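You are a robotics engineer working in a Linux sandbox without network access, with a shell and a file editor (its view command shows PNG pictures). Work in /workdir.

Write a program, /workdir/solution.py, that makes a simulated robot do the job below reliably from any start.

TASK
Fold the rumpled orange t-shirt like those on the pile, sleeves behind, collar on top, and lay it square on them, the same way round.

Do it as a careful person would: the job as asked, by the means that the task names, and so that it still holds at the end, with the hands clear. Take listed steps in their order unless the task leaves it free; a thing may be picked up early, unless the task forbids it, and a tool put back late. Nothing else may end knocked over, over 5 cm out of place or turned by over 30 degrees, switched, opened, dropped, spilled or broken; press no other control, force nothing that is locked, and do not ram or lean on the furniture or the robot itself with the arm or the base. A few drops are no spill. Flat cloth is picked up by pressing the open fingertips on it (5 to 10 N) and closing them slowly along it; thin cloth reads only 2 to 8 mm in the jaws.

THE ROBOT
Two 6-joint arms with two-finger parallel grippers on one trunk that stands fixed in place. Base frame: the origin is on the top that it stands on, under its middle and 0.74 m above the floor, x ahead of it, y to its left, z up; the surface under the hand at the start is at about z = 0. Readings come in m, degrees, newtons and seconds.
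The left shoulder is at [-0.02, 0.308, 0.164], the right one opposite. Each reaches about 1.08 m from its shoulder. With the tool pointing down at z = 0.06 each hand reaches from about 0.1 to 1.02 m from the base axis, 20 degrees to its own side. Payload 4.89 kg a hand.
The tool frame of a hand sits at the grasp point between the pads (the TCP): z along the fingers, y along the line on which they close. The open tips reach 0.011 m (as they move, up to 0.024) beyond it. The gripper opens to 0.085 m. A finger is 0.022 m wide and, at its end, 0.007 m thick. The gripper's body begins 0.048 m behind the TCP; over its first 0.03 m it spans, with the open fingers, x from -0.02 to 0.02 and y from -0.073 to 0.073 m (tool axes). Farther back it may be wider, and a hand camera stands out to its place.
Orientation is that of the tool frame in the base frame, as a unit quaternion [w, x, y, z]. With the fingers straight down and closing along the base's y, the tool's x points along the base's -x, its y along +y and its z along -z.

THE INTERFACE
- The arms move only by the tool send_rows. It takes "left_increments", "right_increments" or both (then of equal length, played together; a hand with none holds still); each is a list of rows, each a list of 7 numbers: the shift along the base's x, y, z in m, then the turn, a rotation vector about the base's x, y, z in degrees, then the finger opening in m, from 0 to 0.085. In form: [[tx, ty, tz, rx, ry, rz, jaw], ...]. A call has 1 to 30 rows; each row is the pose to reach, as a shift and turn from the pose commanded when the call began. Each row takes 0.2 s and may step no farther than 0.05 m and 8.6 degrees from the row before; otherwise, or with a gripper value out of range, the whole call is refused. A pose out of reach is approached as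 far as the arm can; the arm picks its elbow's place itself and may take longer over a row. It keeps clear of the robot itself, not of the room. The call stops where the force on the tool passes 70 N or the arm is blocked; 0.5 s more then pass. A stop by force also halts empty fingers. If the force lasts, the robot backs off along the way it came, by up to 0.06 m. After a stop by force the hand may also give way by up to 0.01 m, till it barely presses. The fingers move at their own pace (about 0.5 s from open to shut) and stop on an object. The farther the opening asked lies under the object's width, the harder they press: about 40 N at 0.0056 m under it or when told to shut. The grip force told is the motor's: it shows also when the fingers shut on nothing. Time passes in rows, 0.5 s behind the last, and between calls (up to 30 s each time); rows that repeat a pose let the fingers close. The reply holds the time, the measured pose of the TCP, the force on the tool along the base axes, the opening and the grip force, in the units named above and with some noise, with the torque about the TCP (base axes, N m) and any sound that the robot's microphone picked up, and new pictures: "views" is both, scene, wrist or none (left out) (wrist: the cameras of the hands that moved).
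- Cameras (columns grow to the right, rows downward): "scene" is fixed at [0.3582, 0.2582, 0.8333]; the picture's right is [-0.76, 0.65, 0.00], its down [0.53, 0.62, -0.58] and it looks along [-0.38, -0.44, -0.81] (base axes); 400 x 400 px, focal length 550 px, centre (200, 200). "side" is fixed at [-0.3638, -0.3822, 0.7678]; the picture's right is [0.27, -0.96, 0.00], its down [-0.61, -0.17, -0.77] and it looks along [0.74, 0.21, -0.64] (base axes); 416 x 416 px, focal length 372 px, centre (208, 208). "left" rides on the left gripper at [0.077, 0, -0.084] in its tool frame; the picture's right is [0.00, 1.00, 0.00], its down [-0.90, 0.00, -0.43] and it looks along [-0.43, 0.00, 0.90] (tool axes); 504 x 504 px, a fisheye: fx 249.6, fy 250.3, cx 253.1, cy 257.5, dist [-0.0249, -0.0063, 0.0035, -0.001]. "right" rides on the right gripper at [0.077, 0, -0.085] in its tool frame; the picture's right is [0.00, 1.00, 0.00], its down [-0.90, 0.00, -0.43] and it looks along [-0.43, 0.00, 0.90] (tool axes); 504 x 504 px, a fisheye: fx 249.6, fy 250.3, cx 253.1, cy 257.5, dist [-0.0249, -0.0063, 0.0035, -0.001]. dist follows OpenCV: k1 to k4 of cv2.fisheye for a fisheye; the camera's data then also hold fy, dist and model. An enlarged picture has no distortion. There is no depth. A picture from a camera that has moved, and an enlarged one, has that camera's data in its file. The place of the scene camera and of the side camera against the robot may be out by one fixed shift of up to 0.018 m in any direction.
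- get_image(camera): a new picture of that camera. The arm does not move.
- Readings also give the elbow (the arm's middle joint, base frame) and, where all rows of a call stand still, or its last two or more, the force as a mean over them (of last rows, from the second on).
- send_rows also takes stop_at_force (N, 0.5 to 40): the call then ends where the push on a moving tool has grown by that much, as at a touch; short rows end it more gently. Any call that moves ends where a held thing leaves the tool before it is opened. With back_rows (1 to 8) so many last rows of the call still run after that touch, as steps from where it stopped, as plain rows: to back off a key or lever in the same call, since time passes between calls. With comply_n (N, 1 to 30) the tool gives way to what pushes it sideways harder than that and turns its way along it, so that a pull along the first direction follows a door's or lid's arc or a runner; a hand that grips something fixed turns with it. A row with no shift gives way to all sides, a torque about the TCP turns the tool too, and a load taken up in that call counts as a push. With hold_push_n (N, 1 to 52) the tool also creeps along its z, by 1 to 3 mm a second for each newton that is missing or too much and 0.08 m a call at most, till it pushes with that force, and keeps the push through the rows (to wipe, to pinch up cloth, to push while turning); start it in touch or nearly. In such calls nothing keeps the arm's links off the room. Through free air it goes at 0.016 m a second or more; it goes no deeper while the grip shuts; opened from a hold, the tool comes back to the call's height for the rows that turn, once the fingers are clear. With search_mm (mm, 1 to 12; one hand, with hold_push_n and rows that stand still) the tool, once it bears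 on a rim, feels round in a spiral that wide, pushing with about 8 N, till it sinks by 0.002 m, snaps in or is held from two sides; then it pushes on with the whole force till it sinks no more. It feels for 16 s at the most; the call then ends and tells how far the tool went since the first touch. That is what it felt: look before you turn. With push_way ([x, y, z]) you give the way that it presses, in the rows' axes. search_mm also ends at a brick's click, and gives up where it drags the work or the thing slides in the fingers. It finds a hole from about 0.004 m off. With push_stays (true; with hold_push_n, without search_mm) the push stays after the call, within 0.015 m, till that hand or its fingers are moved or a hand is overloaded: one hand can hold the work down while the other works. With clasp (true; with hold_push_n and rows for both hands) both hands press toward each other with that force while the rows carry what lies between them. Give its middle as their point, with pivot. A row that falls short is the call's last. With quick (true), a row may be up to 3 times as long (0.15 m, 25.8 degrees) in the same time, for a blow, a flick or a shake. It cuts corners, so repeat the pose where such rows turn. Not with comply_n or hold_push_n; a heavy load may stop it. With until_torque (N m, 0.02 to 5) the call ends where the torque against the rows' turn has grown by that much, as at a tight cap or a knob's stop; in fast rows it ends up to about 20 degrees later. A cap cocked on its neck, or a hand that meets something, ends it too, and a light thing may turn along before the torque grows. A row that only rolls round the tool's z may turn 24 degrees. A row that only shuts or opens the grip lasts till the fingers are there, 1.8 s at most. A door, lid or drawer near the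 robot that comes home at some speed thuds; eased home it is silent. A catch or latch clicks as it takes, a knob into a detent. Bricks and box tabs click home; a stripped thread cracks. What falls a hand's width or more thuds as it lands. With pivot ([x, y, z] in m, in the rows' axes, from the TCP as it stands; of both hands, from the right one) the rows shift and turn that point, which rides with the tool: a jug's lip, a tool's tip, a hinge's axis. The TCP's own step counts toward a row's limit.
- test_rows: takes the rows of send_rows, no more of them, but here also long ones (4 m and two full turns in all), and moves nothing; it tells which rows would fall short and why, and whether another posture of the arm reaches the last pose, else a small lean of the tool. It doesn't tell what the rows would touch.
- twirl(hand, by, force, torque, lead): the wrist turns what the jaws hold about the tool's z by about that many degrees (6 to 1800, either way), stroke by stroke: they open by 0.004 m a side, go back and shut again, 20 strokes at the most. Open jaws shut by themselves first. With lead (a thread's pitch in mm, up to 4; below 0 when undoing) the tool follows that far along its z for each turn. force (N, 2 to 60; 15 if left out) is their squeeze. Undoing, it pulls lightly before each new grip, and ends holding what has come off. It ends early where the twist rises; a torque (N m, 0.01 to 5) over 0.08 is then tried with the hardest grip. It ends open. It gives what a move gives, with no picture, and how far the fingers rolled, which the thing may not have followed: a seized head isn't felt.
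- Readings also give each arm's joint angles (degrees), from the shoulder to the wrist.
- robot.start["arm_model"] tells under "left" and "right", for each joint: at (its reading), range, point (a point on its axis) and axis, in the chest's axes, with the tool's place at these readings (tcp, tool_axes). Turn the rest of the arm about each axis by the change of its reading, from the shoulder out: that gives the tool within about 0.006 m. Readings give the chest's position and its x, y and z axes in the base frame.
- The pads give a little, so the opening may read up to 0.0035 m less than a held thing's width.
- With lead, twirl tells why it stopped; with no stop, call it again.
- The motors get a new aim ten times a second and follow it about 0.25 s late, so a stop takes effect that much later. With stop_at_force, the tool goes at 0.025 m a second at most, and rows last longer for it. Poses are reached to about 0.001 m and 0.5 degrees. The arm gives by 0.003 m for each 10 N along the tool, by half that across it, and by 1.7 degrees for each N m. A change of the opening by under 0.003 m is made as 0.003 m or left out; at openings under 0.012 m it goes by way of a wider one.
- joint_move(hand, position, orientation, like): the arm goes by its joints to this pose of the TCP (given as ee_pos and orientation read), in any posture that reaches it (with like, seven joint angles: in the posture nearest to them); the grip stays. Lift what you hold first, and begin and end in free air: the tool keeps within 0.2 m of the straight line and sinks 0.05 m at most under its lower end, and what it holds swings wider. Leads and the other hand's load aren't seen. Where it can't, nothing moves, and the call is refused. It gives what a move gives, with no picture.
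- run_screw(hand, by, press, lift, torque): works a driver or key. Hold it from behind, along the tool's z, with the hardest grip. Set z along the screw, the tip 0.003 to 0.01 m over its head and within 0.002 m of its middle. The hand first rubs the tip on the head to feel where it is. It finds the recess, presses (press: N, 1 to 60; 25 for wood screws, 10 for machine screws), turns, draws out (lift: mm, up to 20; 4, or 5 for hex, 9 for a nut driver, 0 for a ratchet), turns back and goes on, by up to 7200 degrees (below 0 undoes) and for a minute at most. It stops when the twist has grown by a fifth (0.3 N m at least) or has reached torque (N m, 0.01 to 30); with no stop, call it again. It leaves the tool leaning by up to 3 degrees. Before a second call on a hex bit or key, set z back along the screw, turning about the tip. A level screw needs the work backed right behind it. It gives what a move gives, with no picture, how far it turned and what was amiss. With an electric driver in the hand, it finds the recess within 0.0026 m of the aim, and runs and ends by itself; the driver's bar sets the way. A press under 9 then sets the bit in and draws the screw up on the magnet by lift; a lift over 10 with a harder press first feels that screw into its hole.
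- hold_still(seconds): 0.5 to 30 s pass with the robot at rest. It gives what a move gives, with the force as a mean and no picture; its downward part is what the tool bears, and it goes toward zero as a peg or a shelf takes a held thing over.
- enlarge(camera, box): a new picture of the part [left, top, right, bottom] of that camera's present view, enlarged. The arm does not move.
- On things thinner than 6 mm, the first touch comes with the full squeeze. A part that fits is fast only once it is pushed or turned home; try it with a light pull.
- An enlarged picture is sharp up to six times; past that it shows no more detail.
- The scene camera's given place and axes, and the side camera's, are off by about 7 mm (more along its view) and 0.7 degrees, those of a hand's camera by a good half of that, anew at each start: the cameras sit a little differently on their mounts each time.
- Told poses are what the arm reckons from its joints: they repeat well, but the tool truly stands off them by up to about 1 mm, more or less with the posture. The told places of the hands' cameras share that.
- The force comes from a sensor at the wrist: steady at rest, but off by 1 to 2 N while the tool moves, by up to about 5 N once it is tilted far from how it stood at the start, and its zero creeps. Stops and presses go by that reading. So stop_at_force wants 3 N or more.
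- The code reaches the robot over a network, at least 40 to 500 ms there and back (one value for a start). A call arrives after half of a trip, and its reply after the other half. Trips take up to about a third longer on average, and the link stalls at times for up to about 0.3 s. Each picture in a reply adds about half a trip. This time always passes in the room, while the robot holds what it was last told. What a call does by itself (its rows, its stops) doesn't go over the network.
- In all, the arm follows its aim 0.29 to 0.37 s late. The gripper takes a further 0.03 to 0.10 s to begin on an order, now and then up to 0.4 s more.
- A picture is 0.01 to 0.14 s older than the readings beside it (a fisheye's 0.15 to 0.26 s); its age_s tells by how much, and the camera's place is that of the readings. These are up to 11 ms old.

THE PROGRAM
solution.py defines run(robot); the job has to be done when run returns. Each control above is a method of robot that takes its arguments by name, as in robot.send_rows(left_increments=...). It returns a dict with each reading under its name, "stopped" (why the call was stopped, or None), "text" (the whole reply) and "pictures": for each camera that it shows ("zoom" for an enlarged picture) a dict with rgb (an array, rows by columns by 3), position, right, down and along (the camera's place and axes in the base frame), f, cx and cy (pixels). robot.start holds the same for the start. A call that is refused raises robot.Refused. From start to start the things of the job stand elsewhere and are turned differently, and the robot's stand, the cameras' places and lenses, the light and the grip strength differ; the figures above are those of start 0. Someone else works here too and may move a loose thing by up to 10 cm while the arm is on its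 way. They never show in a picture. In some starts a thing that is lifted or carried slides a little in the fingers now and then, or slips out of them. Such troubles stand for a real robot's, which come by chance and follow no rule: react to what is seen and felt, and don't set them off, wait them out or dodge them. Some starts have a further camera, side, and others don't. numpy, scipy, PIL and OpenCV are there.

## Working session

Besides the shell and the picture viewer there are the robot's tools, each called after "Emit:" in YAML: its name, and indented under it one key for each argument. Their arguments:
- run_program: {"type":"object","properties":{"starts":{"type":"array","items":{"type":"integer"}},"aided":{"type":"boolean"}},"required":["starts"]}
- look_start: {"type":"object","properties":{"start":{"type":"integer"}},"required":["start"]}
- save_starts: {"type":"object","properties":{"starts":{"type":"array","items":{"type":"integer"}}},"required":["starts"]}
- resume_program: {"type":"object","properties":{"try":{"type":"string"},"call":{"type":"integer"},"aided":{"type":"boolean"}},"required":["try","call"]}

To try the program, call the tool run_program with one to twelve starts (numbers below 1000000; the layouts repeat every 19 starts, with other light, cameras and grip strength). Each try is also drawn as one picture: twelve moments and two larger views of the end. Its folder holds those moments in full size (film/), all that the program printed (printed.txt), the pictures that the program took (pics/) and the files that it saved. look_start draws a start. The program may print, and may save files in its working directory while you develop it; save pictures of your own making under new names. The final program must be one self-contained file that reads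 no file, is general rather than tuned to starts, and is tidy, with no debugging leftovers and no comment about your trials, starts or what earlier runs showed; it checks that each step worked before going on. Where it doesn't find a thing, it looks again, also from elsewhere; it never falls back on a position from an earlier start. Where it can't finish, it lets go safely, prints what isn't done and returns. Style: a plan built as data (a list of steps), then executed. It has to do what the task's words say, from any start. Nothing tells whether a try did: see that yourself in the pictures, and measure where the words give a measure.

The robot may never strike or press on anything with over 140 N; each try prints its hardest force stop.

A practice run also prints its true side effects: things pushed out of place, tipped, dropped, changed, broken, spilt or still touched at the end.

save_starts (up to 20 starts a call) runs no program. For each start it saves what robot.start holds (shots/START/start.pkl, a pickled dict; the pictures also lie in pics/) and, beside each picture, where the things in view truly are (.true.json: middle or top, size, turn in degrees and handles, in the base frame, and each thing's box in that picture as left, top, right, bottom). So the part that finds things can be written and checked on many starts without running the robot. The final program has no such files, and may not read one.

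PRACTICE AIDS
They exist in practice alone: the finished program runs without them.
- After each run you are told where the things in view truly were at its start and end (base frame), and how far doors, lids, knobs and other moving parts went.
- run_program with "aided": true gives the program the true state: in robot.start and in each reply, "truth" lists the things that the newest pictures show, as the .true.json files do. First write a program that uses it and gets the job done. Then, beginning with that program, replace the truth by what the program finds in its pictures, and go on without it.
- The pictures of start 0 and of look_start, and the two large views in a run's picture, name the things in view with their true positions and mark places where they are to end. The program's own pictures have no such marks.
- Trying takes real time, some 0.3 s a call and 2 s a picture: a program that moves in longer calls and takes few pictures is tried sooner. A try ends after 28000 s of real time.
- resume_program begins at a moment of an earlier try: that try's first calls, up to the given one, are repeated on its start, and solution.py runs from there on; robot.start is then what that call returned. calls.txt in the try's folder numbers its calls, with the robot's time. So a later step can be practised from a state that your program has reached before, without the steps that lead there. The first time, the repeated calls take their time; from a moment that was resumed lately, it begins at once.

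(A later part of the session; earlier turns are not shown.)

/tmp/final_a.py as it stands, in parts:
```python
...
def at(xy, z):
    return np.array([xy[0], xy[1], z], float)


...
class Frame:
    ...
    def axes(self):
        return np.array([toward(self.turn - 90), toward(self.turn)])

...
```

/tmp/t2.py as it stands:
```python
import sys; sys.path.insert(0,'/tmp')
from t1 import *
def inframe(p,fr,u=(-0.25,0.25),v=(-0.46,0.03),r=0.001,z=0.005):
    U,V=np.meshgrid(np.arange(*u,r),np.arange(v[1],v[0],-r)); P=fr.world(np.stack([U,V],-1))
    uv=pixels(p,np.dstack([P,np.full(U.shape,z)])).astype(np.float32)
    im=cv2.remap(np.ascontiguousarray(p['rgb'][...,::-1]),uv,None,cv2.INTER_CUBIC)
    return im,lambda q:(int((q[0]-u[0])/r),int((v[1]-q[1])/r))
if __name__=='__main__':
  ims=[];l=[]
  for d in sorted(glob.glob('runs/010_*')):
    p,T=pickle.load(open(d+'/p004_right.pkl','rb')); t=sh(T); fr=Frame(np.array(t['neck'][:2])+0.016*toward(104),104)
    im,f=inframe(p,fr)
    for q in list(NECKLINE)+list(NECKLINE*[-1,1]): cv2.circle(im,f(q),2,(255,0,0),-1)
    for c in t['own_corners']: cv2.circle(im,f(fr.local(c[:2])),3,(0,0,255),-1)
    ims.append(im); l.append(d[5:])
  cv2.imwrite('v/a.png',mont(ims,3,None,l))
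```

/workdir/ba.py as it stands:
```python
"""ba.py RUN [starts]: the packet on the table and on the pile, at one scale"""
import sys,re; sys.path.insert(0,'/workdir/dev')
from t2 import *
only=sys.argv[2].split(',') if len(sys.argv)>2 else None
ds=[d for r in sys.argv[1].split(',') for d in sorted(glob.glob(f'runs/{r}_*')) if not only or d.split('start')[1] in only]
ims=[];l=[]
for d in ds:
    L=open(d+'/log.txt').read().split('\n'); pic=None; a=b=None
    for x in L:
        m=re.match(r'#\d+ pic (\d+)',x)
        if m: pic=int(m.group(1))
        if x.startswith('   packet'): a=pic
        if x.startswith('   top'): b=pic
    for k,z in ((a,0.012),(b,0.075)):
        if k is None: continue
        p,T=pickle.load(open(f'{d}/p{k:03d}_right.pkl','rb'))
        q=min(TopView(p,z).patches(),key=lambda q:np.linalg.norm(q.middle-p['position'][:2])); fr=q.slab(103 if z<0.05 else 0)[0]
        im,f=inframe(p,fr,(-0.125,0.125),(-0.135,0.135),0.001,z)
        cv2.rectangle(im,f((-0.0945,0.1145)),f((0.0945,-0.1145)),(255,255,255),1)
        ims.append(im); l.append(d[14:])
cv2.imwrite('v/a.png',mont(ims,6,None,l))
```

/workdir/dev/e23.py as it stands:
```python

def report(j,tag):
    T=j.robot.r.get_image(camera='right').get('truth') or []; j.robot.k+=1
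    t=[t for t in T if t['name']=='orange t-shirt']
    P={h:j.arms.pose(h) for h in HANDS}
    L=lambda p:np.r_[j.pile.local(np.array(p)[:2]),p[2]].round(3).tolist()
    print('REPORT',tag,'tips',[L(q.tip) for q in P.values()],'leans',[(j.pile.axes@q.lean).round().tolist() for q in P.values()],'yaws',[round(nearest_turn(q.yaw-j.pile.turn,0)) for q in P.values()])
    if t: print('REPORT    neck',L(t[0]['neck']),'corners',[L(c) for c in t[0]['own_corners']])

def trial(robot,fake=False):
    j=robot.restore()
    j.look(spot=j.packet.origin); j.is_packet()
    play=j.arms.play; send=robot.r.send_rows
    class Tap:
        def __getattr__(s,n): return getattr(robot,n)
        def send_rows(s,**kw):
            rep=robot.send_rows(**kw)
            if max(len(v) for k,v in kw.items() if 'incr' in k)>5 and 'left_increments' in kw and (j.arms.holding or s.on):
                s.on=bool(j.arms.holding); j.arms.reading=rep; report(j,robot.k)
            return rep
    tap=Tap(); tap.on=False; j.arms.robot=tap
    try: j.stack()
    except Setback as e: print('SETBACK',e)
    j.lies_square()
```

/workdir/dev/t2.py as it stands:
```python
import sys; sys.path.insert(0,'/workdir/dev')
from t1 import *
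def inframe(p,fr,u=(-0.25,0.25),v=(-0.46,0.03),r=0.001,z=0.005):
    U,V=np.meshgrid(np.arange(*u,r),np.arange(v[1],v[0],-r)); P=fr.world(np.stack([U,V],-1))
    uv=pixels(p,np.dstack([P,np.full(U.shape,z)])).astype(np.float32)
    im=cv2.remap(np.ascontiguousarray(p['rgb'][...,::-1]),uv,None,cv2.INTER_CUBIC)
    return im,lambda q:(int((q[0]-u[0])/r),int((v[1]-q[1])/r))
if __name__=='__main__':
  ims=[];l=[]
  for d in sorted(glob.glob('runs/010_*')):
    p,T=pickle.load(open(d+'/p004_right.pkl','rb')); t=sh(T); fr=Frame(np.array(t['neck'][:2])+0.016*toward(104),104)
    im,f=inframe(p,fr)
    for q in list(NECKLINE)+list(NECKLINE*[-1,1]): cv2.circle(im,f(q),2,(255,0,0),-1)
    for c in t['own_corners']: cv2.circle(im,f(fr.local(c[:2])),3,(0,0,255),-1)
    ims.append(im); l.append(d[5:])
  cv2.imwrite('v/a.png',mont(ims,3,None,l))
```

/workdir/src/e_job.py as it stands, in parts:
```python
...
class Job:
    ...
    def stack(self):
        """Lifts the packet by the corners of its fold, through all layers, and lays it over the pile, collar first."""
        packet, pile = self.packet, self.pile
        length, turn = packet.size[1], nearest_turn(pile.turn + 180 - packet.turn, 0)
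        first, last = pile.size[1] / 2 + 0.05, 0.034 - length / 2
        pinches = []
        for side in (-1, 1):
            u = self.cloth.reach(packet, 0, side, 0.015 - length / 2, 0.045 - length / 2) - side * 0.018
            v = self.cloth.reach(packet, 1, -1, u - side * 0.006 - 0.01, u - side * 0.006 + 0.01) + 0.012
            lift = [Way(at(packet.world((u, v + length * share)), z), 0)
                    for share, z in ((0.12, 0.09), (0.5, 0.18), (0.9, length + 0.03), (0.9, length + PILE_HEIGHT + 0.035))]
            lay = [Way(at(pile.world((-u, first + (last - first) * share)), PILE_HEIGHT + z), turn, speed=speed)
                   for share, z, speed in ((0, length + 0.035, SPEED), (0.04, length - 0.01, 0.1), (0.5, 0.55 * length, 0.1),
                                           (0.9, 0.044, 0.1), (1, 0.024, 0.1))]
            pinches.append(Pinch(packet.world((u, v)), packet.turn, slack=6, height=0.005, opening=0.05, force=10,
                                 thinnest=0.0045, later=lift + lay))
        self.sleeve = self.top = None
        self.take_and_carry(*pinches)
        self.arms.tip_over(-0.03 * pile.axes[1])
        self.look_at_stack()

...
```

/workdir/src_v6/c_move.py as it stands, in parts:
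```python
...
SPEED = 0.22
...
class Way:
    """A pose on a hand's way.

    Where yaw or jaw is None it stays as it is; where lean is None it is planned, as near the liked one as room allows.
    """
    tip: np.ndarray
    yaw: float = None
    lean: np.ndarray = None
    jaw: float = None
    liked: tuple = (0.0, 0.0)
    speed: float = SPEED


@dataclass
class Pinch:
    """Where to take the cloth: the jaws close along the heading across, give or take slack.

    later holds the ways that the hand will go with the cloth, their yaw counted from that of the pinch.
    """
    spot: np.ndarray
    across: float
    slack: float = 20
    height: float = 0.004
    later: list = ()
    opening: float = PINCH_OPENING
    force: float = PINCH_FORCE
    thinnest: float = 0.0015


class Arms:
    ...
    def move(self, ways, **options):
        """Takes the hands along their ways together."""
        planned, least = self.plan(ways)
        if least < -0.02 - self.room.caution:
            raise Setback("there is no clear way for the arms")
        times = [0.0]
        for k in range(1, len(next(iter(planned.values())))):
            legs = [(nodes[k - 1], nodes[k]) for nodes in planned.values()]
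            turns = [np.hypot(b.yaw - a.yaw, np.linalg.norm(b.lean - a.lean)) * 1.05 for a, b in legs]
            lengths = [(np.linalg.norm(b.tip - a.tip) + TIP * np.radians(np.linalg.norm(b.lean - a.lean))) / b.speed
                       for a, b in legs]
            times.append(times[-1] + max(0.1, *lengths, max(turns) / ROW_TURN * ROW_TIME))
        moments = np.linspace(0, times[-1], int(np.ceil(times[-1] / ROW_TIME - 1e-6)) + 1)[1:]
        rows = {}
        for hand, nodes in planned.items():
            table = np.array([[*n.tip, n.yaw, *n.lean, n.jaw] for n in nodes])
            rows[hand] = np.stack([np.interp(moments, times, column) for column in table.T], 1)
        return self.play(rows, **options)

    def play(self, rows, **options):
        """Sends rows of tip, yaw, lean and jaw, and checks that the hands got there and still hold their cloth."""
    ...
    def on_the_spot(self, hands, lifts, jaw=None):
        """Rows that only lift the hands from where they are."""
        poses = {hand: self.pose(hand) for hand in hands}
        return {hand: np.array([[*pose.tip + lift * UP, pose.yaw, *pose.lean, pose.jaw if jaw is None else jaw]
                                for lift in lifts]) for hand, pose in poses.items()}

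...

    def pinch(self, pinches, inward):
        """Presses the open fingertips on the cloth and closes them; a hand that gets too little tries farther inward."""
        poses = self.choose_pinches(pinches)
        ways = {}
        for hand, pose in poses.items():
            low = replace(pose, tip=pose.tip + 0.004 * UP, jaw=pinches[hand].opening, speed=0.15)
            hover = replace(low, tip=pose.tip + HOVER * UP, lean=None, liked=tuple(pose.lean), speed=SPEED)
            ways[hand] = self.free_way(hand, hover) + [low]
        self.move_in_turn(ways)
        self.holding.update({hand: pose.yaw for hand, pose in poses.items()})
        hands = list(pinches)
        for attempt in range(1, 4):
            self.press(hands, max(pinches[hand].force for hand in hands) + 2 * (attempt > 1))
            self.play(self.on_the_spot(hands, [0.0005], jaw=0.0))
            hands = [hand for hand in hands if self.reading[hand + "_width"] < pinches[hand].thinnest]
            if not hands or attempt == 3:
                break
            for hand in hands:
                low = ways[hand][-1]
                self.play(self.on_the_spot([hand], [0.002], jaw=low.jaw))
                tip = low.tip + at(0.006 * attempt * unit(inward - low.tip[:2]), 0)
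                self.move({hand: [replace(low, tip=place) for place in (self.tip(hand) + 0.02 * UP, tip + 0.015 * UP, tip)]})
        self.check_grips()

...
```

View /workdir/v/a.png

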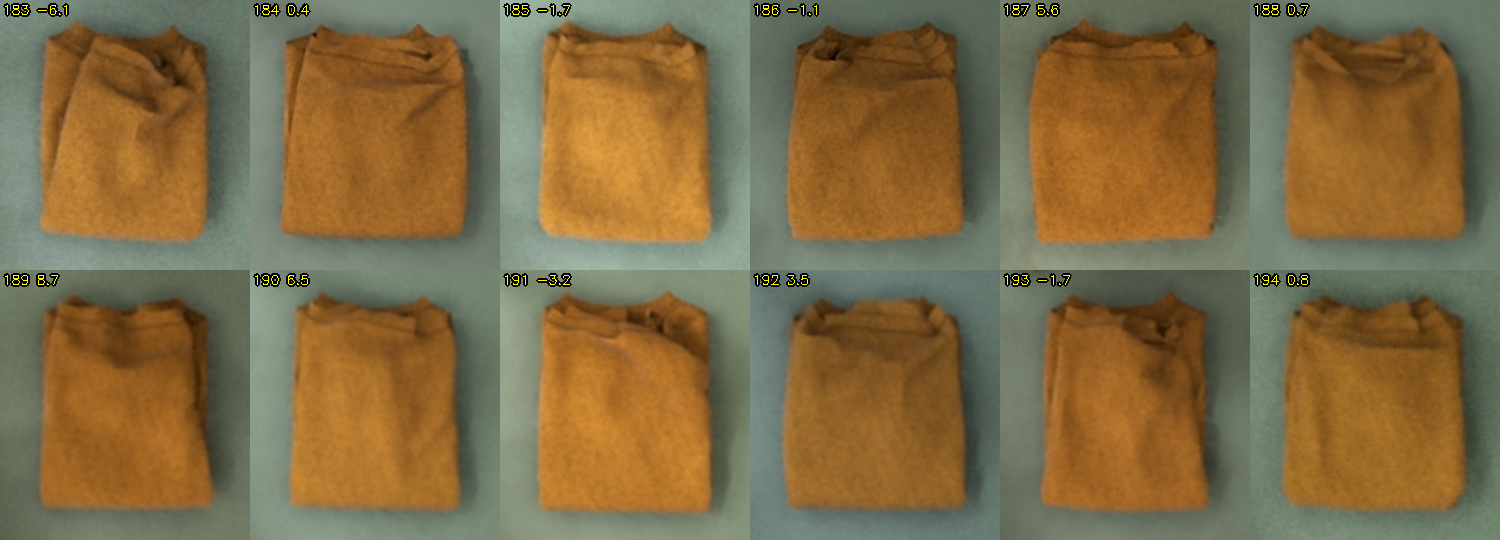

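```bash
cd /workdir; python3 - <<'E'
def edit(p,*pairs):
    s=open(p).read()
    for a,b in pairs:
        assert s.count(a)==1,(p,a,s.count(a)); s=s.replace(a,b)
    open(p,'w').write(s)
edit('src/c_move.py',
('''    later holds the ways that the hand will go with the cloth, their yaw counted from that of the pinch.
''','''    later holds the ways that the hand will go with the cloth, their yaw counted from that of the pinch.
    With pin, a level direction, the finger on that side stays where it presses and the other one comes all the way.
'''),
('''    thinnest: float = 0.0015
''','''    thinnest: float = 0.0015
    pin: np.ndarray = None
'''),
('''    def pinch(self, pinches, inward):
''','''    def gather(self, pins):
        """Nearly shuts the jaws while the hands follow, a row ahead, so that their pinning fingers stay put."""
        rows = self.on_the_spot(pins, [0.0005] * 6)
        for hand, pin in pins.items():
            jaws = np.linspace(self.jaw[hand], 0.008, 7)
            rows[hand][:, 6] = jaws[:-1]
            rows[hand][:, :2] += np.outer(jaws[0] - jaws[1:], pin) / 2
        self.play(rows)

    def pinch(self, pinches, inward):
'''),
('''            self.play(self.on_the_spot(hands, [0.0005], jaw=0.0))
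''','''            if pins := {hand: pinches[hand].pin for hand in hands if pinches[hand].pin is not None}:
                self.gather(pins)
            self.play(self.on_the_spot(hands, [0.0005], jaw=0.0))
'''))
edit('src/e_job.py',
('u - side * 0.006 + 0.01) + 0.012','u - side * 0.006 + 0.01) + 0.01'),
('''height=0.005, opening=0.05, force=10,
                                 thinnest=0.0045, later=lift + lay))''','''height=0.005, opening=0.044, force=10,
                                 thinnest=0.0045, pin=packet.axes[1], later=lift + lay))'''))
E
sed -i 's/if max(len(v) for k,v in kw.items() if .incr. in k)>5 and/if max(len(v) for k,v in kw.items() if "incr" in k)>6 and/' dev/e23.py; ./mk.sh e23 runs/036_start182/state_7.pkl
```

```text
(no output)
```

Emit:
resume_program:
  try: "036_start182"
  call: 77
  aided: true

```text
start 182: the program ran to its end; ended at 221 s after 14 calls; force stops 0; side effects: shirt pile was pushed out of place; picture: runs/040_start182/film.png
truly, at the start (base frame, m): orange t-shirt middle [0.182, -0.215, 0.026], its own corners (two of the hem, then the upper outer ends) [[0.188, -0.197, 0.001], [0.131, -0.233, 0.001], [0.096, -0.256, 0.005], [0.253, -0.147, 0.001]], the middle of its top edge [0.067, -0.219, 0.001], 24% lying open; yellow plug middle [0.164, 0.022, 0.008], turned -90.0 degrees; yellow plug middle [0.164, 0.13, 0.008], turned -90.0 degrees; wiring chart middle [0.497, 0.38, 0.133], turned -90.0 degrees; white plug middle [0.167, 0.174, 0.008], turned -90.0 degrees; yellow lead middle [0.13, 0.076, 0.003]
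truly, at the end (base frame, m): orange t-shirt middle [0.356, -0.47, 0.078], its own corners (two of the hem, then the upper outer ends) [[0.418, -0.403, 0.064], [0.452, -0.506, 0.084], [0.442, -0.515, 0.084], [0.361, -0.424, 0.09]], the middle of its top edge [0.455, -0.412, 0.063], 28% lying open; folded orange t-shirt middle [0.359, -0.472, 0.052], turned -67.0 degrees; folded orange t-shirt middle [0.368, -0.474, 0.031], turned -66.0 degrees; folded orange t-shirt middle [0.365, -0.47, 0.01], turned -67.0 degrees; yellow plug middle [0.164, 0.13, 0.008], turned -90.0 degrees; white plug middle [0.167, 0.174, 0.008], turned -90.0 degrees; yellow plug middle [0.164, 0.022, 0.008], turned -90.0 degrees; yellow lead middle [0.13, 0.076, 0.003]; wiring chart middle [0.497, 0.38, 0.133], turned -90.0 degrees; white plug middle [0.167, 0.282, 0.008], turned -90.0 degrees; white lead middle [0.13, 0.229, 0.003]
```

```bash
cd /workdir; grep -v pic runs/040_start182/log.txt | cut -c1-170; python3 tilt.py 040 | head -1; python3 ba.py 038,040
```

```text
restored 182.8 183.1
#1 t=184.2 real=2 cpu=0.0 n=1 L [0.338, 0.119, 0.322] F[-0.2, 0.5, -0.2] w0.0852 g0.0 R [0.366, -0.153, 0.372] F[-0.8, 0.1, 0.3] w0.0849 g0.1 
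   packet [-0.    -0.127] 1.3 [0.176 0.217] 0.95
#3 t=191.2 real=15 cpu=0.8 n=25 L [0.389, -0.223, 0.031] F[-0.9, 0.8, 1.9] w0.0435 g0.6 R [0.254, -0.266, 0.032] F[-0.5, -0.3, 2.1] w0.0435 g0.2 
#4 t=192.8 real=21 cpu=0.0 n=4 L [0.389, -0.223, 0.027] F[-0.7, 0.1, 6.8] w0.0441 g1.4 R [0.254, -0.266, 0.029] F[-2.1, 0.4, 8.6] w0.0444 g1.1 
#5 t=194.9 real=39 cpu=0.0 n=6 L [0.384, -0.207, 0.029] F[0.1, -2.4, 9.9] w0.0123 g3.9 R [0.25, -0.249, 0.032] F[0.6, -2.3, 11.5] w0.0123 g4.4 
#6 t=200.7 real=124 cpu=0.0 n=1 L [0.384, -0.207, 0.029] F[0.2, -2.1, 10.3] w0.0072 g16.2 R [0.25, -0.249, 0.032] F[0.8, -0.1, 12.9] w0.0072 g21.1 
#7 t=208.0 real=147 cpu=0.3 n=30 L [0.411, -0.361, 0.245] F[0.6, -0.8, -0.6] w0.0048 g29.5 R [0.47, -0.497, 0.247] F[-0.2, 1.2, 0.9] w0.0063 g17.3 
REPORT 7 tips [[-0.073, 0.096, 0.223], [0.069, 0.095, 0.224]] leans [[14.0, -7.0], [0.0, 1.0]] yaws [-96, 90]
REPORT    neck [-0.005, 0.139, 0.019] corners [[-0.032, 0.121, 0.056], [0.067, 0.113, 0.058], [0.079, 0.11, 0.075], [-0.039, 0.104, 0.114]]
#9 t=211.6 real=93 cpu=0.0 n=12 L [0.269, -0.437, 0.1] F[0.7, -1.0, 0.9] w0.0048 g29.6 R [0.319, -0.569, 0.105] F[-0.3, 1.2, 0.6] w0.006 g17.6 
REPORT 9 tips [[-0.073, -0.074, 0.082], [0.069, -0.076, 0.083]] leans [[-7.0, -33.0], [-3.0, -7.0]] yaws [-96, 90]
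REPORT    neck [-0.012, 0.115, 0.064] corners [[-0.037, 0.087, 0.067], [0.071, 0.073, 0.085], [0.074, 0.059, 0.084], [-0.042, 0.025, 0.09]]
#11 t=215.3 real=50 cpu=0.1 n=12 L [0.244, -0.447, 0.181] F[-0.7, -0.9, -1.1] w0.0276 g0.1 R [0.295, -0.578, 0.181] F[-1.1, -0.1, -0.5] w0.0276 g0.1 
REPORT 11 tips [[-0.073, -0.105, 0.165], [0.069, -0.106, 0.16]] leans [[-3.0, -43.0], [0.0, -18.0]] yaws [-96, 90]
REPORT    neck [-0.014, 0.117, 0.063] corners [[-0.038, 0.087, 0.064], [0.07, 0.075, 0.084], [0.074, 0.062, 0.084], [-0.043, 0.027, 0.09]]
#13 t=220.4 real=7 cpu=0.3 n=17 L [0.339, 0.12, 0.322] F[-0.8, 0.0, 0.0] w0.0849 g0.0 R [0.432, -0.474, 0.303] F[-1.4, 0.7, 0.2] w0.0852 g0.0 
   top [-0.102 -0.111] [0.089 0.119] bulge 0.006 pile [0.088 0.104] print [-0.007  0.019]
040_start182 print turn 4.5 fold turn 3.7 print u -10 fold v -106 pile turn 25
```

View /workdir/v/a.png

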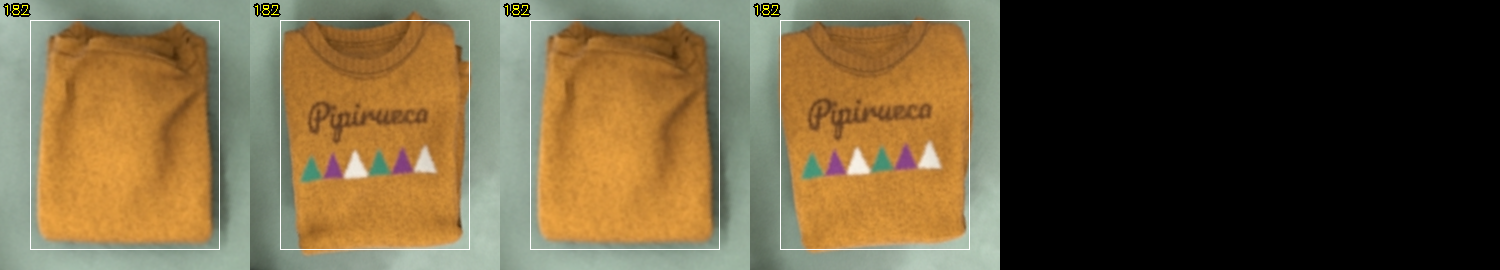

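```bash
cd /workdir; python3 - <<'E'
def edit(p,*pairs):
    s=open(p).read()
    for a,b in pairs:
        assert s.count(a)==1,(p,a,s.count(a)); s=s.replace(a,b)
    open(p,'w').write(s)
edit('src/c_move.py',
('''as near the liked one as room allows.
''','''as near the liked one as room allows.
    Cloth that bends round the fingertips takes up length as they lean: wrap is the radius to allow for that.
'''),
('''    speed: float = SPEED


@dataclass
class Pinch''','''    speed: float = SPEED
    wrap: float = 0.0


@dataclass
class Pinch'''),
('''            table = np.array([[*n.tip, n.yaw, *n.lean, n.jaw] for n in nodes])
''','''            table = np.array([[*n.tip - at(n.wrap * np.radians(n.lean), 0), n.yaw, *n.lean, n.jaw] for n in nodes])
'''))
edit('src/e_job.py',
('u - side * 0.006 + 0.01) + 0.01\n','u - side * 0.006 + 0.01) + 0.012\n'),
('opening=0.044, force=10','opening=0.048, force=10'),
('0.034 - length / 2','0.028 - length / 2'),
('PILE_HEIGHT + z), turn, speed=speed)','PILE_HEIGHT + z), turn, speed=speed, wrap=0.014)'))
E
./mk.sh e23 runs/036_start182/state_7.pkl
```

```text
(no output)
```

Emit:
resume_program:
  try: "036_start182"
  call: 77
  aided: true

```text
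start 182: the program ran to its end; ended at 221 s after 14 calls; force stops 0; side effects: shirt pile was pushed out of place; picture: runs/041_start182/film.png
truly, at the start (base frame, m): orange t-shirt middle [0.182, -0.215, 0.026], its own corners (two of the hem, then the upper outer ends) [[0.188, -0.197, 0.001], [0.131, -0.233, 0.001], [0.096, -0.256, 0.005], [0.253, -0.147, 0.001]], the middle of its top edge [0.067, -0.219, 0.001], 24% lying open; yellow plug middle [0.164, 0.022, 0.008], turned -90.0 degrees; yellow plug middle [0.164, 0.13, 0.008], turned -90.0 degrees; wiring chart middle [0.497, 0.38, 0.133], turned -90.0 degrees; white plug middle [0.167, 0.174, 0.008], turned -90.0 degrees; yellow lead middle [0.13, 0.076, 0.003]
truly, at the end (base frame, m): orange t-shirt middle [0.349, -0.472, 0.077], its own corners (two of the hem, then the upper outer ends) [[0.412, -0.415, 0.068], [0.445, -0.489, 0.074], [0.439, -0.507, 0.083], [0.355, -0.422, 0.084]], the middle of its top edge [0.447, -0.412, 0.064], 27% lying open; folded orange t-shirt middle [0.359, -0.472, 0.052], turned -67.0 degrees; folded orange t-shirt middle [0.368, -0.474, 0.031], turned -66.0 degrees; folded orange t-shirt middle [0.365, -0.47, 0.01], turned -67.0 degrees; yellow plug middle [0.164, 0.13, 0.008], turned -90.0 degrees; white plug middle [0.167, 0.174, 0.008], turned -90.0 degrees; yellow plug middle [0.164, 0.022, 0.008], turned -90.0 degrees; yellow lead middle [0.13, 0.076, 0.003]; wiring chart middle [0.497, 0.38, 0.133], turned -90.0 degrees; white plug middle [0.167, 0.282, 0.008], turned -90.0 degrees; white lead middle [0.13, 0.229, 0.003]
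```

```bash
cd /workdir; grep -v pic runs/041_start182/log.txt | cut -c1-170 | tail -15; python3 tilt.py 041 | head -1; python3 ba.py 040,041
```

```text
#3 t=191.3 real=19 cpu=0.9 n=25 L [0.388, -0.22, 0.031] F[-0.8, 0.2, 1.1] w0.0483 g0.4 R [0.254, -0.264, 0.032] F[-0.3, -0.2, 1.5] w0.0483 g0.3 
#4 t=192.9 real=30 cpu=0.0 n=4 L [0.389, -0.221, 0.026] F[-1.7, 0.7, 8.0] w0.0489 g1.9 R [0.254, -0.264, 0.029] F[-1.5, 0.5, 7.7] w0.0489 g1.3 
#5 t=195.6 real=48 cpu=0.0 n=6 L [0.383, -0.203, 0.029] F[-0.3, -2.8, 12.7] w0.0141 g2.1 R [0.249, -0.246, 0.032] F[0.7, -1.5, 13.0] w0.0141 g1.6 
#6 t=201.5 real=88 cpu=0.0 n=1 L [0.383, -0.203, 0.029] F[-0.9, -1.7, 12.8] w0.0075 g20.7 R [0.249, -0.245, 0.032] F[0.6, 1.1, 12.8] w0.0081 g14.3 
#7 t=208.6 real=86 cpu=0.2 n=30 L [0.404, -0.361, 0.238] F[0.9, -2.4, -0.2] w0.0069 g18.5 R [0.462, -0.5, 0.241] F[-1.1, 1.9, 0.3] w0.0069 g11.6 
REPORT 7 tips [[-0.076, 0.089, 0.217], [0.069, 0.086, 0.218]] leans [[15.0, -8.0], [0.0, 0.0]] yaws [-96, 90]
REPORT    neck [-0.018, 0.13, 0.02] corners [[-0.026, 0.104, 0.064], [0.05, 0.109, 0.066], [0.064, 0.106, 0.07], [-0.044, 0.092, 0.104]]
#9 t=212.2 real=55 cpu=0.0 n=12 L [0.28, -0.433, 0.096] F[0.4, -1.2, 1.4] w0.0063 g17.8 R [0.316, -0.566, 0.105] F[0.4, 1.3, 0.4] w0.0069 g11.4 
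REPORT 9 tips [[-0.071, -0.068, 0.082], [0.069, -0.079, 0.083]] leans [[-5.0, -50.0], [4.0, -10.0]] yaws [-96, 90]
REPORT    neck [-0.016, 0.109, 0.064] corners [[-0.029, 0.078, 0.07], [0.051, 0.074, 0.076], [0.065, 0.061, 0.084], [-0.047, 0.021, 0.081]]
#11 t=215.5 real=46 cpu=0.1 n=11 L [0.25, -0.445, 0.183] F[-0.8, -1.1, -1.2] w0.0264 g0.1 R [0.291, -0.579, 0.182] F[-0.7, 1.1, -0.2] w0.0291 g0.0 
REPORT 11 tips [[-0.071, -0.099, 0.167], [0.068, -0.109, 0.161]] leans [[-3.0, -43.0], [0.0, -18.0]] yaws [-96, 90]
REPORT    neck [-0.017, 0.11, 0.064] corners [[-0.029, 0.077, 0.068], [0.052, 0.075, 0.074], [0.065, 0.062, 0.083], [-0.047, 0.022, 0.084]]
#13 t=220.3 real=7 cpu=0.2 n=17 L [0.338, 0.12, 0.323] F[-0.7, 0.0, -0.2] w0.0849 g0.1 R [0.432, -0.474, 0.302] F[-1.4, 0.8, -0.2] w0.0852 g0.0 
   top [-0.097 -0.116] [0.085 0.119] bulge 0.013 pile [0.088 0.104] print [-0.005  0.015]
041_start182 print turn 4.9 fold turn -34.8 print u -8 fold v -76 pile turn 25
```

View /workdir/v/a.png

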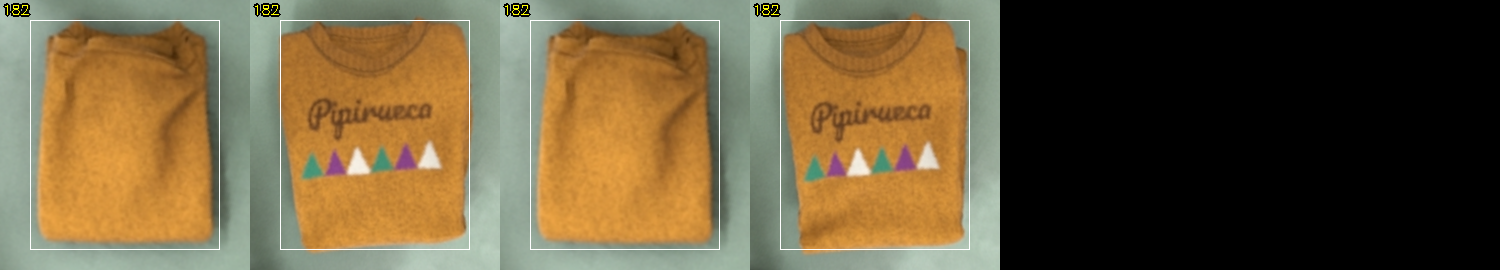

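```bash
cd /workdir; ls; cat fin.sh mk.sh; wc -l src/*; diff -r src src_v6
```

```text
ba.py
cmp.py
dev
ev.py
fin.py
fin.sh
grid.py
last.sh
mk.sh
mont.py
pics
pv.py
reg.py
rp.py
runs
rv.py
rw.py
seq.py
shots
show.py
sl.py
solution.py
src
src_v1
src_v2
src_v3
src_v4
src_v5
src_v6
st.py
start0
states
tilt.py
tz.py
v
var.sh
#!/bin/bash
# the final program: src without the development lines
cd /workdir; cat src/[a-y]_*.py | grep -v "# DEV" > solution.py; python3 -c "import ast;ast.parse(open('solution.py').read())"; wc -l solution.py
#!/bin/bash
# usage: mk.sh exp [state pickles]  -> solution.py from src + dev/exp.py + dev/tail.py
cd /workdir; e=$1; shift; cat src/[a-y]_*.py dev/$e.py dev/tail.py > solution.py
[ $# -gt 0 ] && python3 -c "
import sys,pickle,base64
print('STATES=%r'%base64.b64encode(pickle.dumps([pickle.load(open(f,'rb')) for f in sys.argv[1:]])))" "$@" >> solution.py
exit 0
   42 src/a_head.py
  109 src/b_arm.py
  368 src/c_move.py
  204 src/d_see.py
  499 src/e_job.py
   66 src/f_plan.py
 1288 total
diff -r src/c_move.py src_v6/c_move.py
19d18
<     Cloth that bends round the fingertips takes up length as they lean: wrap is the radius to allow for that.
27d25
<     wrap: float = 0.0
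35d32
<     With pin, a level direction, the finger on that side stays where it presses and the other one comes all the way.
45d41
<     pin: np.ndarray = None
143c139
<             table = np.array([[*n.tip - at(n.wrap * np.radians(n.lean), 0), n.yaw, *n.lean, n.jaw] for n in nodes])
---
>             table = np.array([[*n.tip, n.yaw, *n.lean, n.jaw] for n in nodes])
239,247d234
<     def gather(self, pins):
<         """Nearly shuts the jaws while the hands follow, a row ahead, so that their pinning fingers stay put."""
<         rows = self.on_the_spot(pins, [0.0005] * 6)
<         for hand, pin in pins.items():
<             jaws = np.linspace(self.jaw[hand], 0.008, 7)
<             rows[hand][:, 6] = jaws[:-1]
<             rows[hand][:, :2] += np.outer(jaws[0] - jaws[1:], pin) / 2
<         self.play(rows)
< 
261,262d247
<             if pins := {hand: pinches[hand].pin for hand in hands if pinches[hand].pin is not None}:
<                 self.gather(pins)
diff -r src/e_job.py src_v6/e_job.py
399c399
<         first, last = pile.size[1] / 2 + 0.05, 0.028 - length / 2
---
>         first, last = pile.size[1] / 2 + 0.05, 0.034 - length / 2
406c406
<             lay = [Way(at(pile.world((-u, first + (last - first) * share)), PILE_HEIGHT + z), turn, speed=speed, wrap=0.014)
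---
>             lay = [Way(at(pile.world((-u, first + (last - first) * share)), PILE_HEIGHT + z), turn, speed=speed)
409,410c409,410
<             pinches.append(Pinch(packet.world((u, v)), packet.turn, slack=6, height=0.005, opening=0.048, force=10,
<                                  thinnest=0.0045, pin=packet.axes[1], later=lift + lay))
---
>             pinches.append(Pinch(packet.world((u, v)), packet.turn, slack=6, height=0.005, opening=0.05, force=10,
>                                  thinnest=0.0045, later=lift + lay))
```

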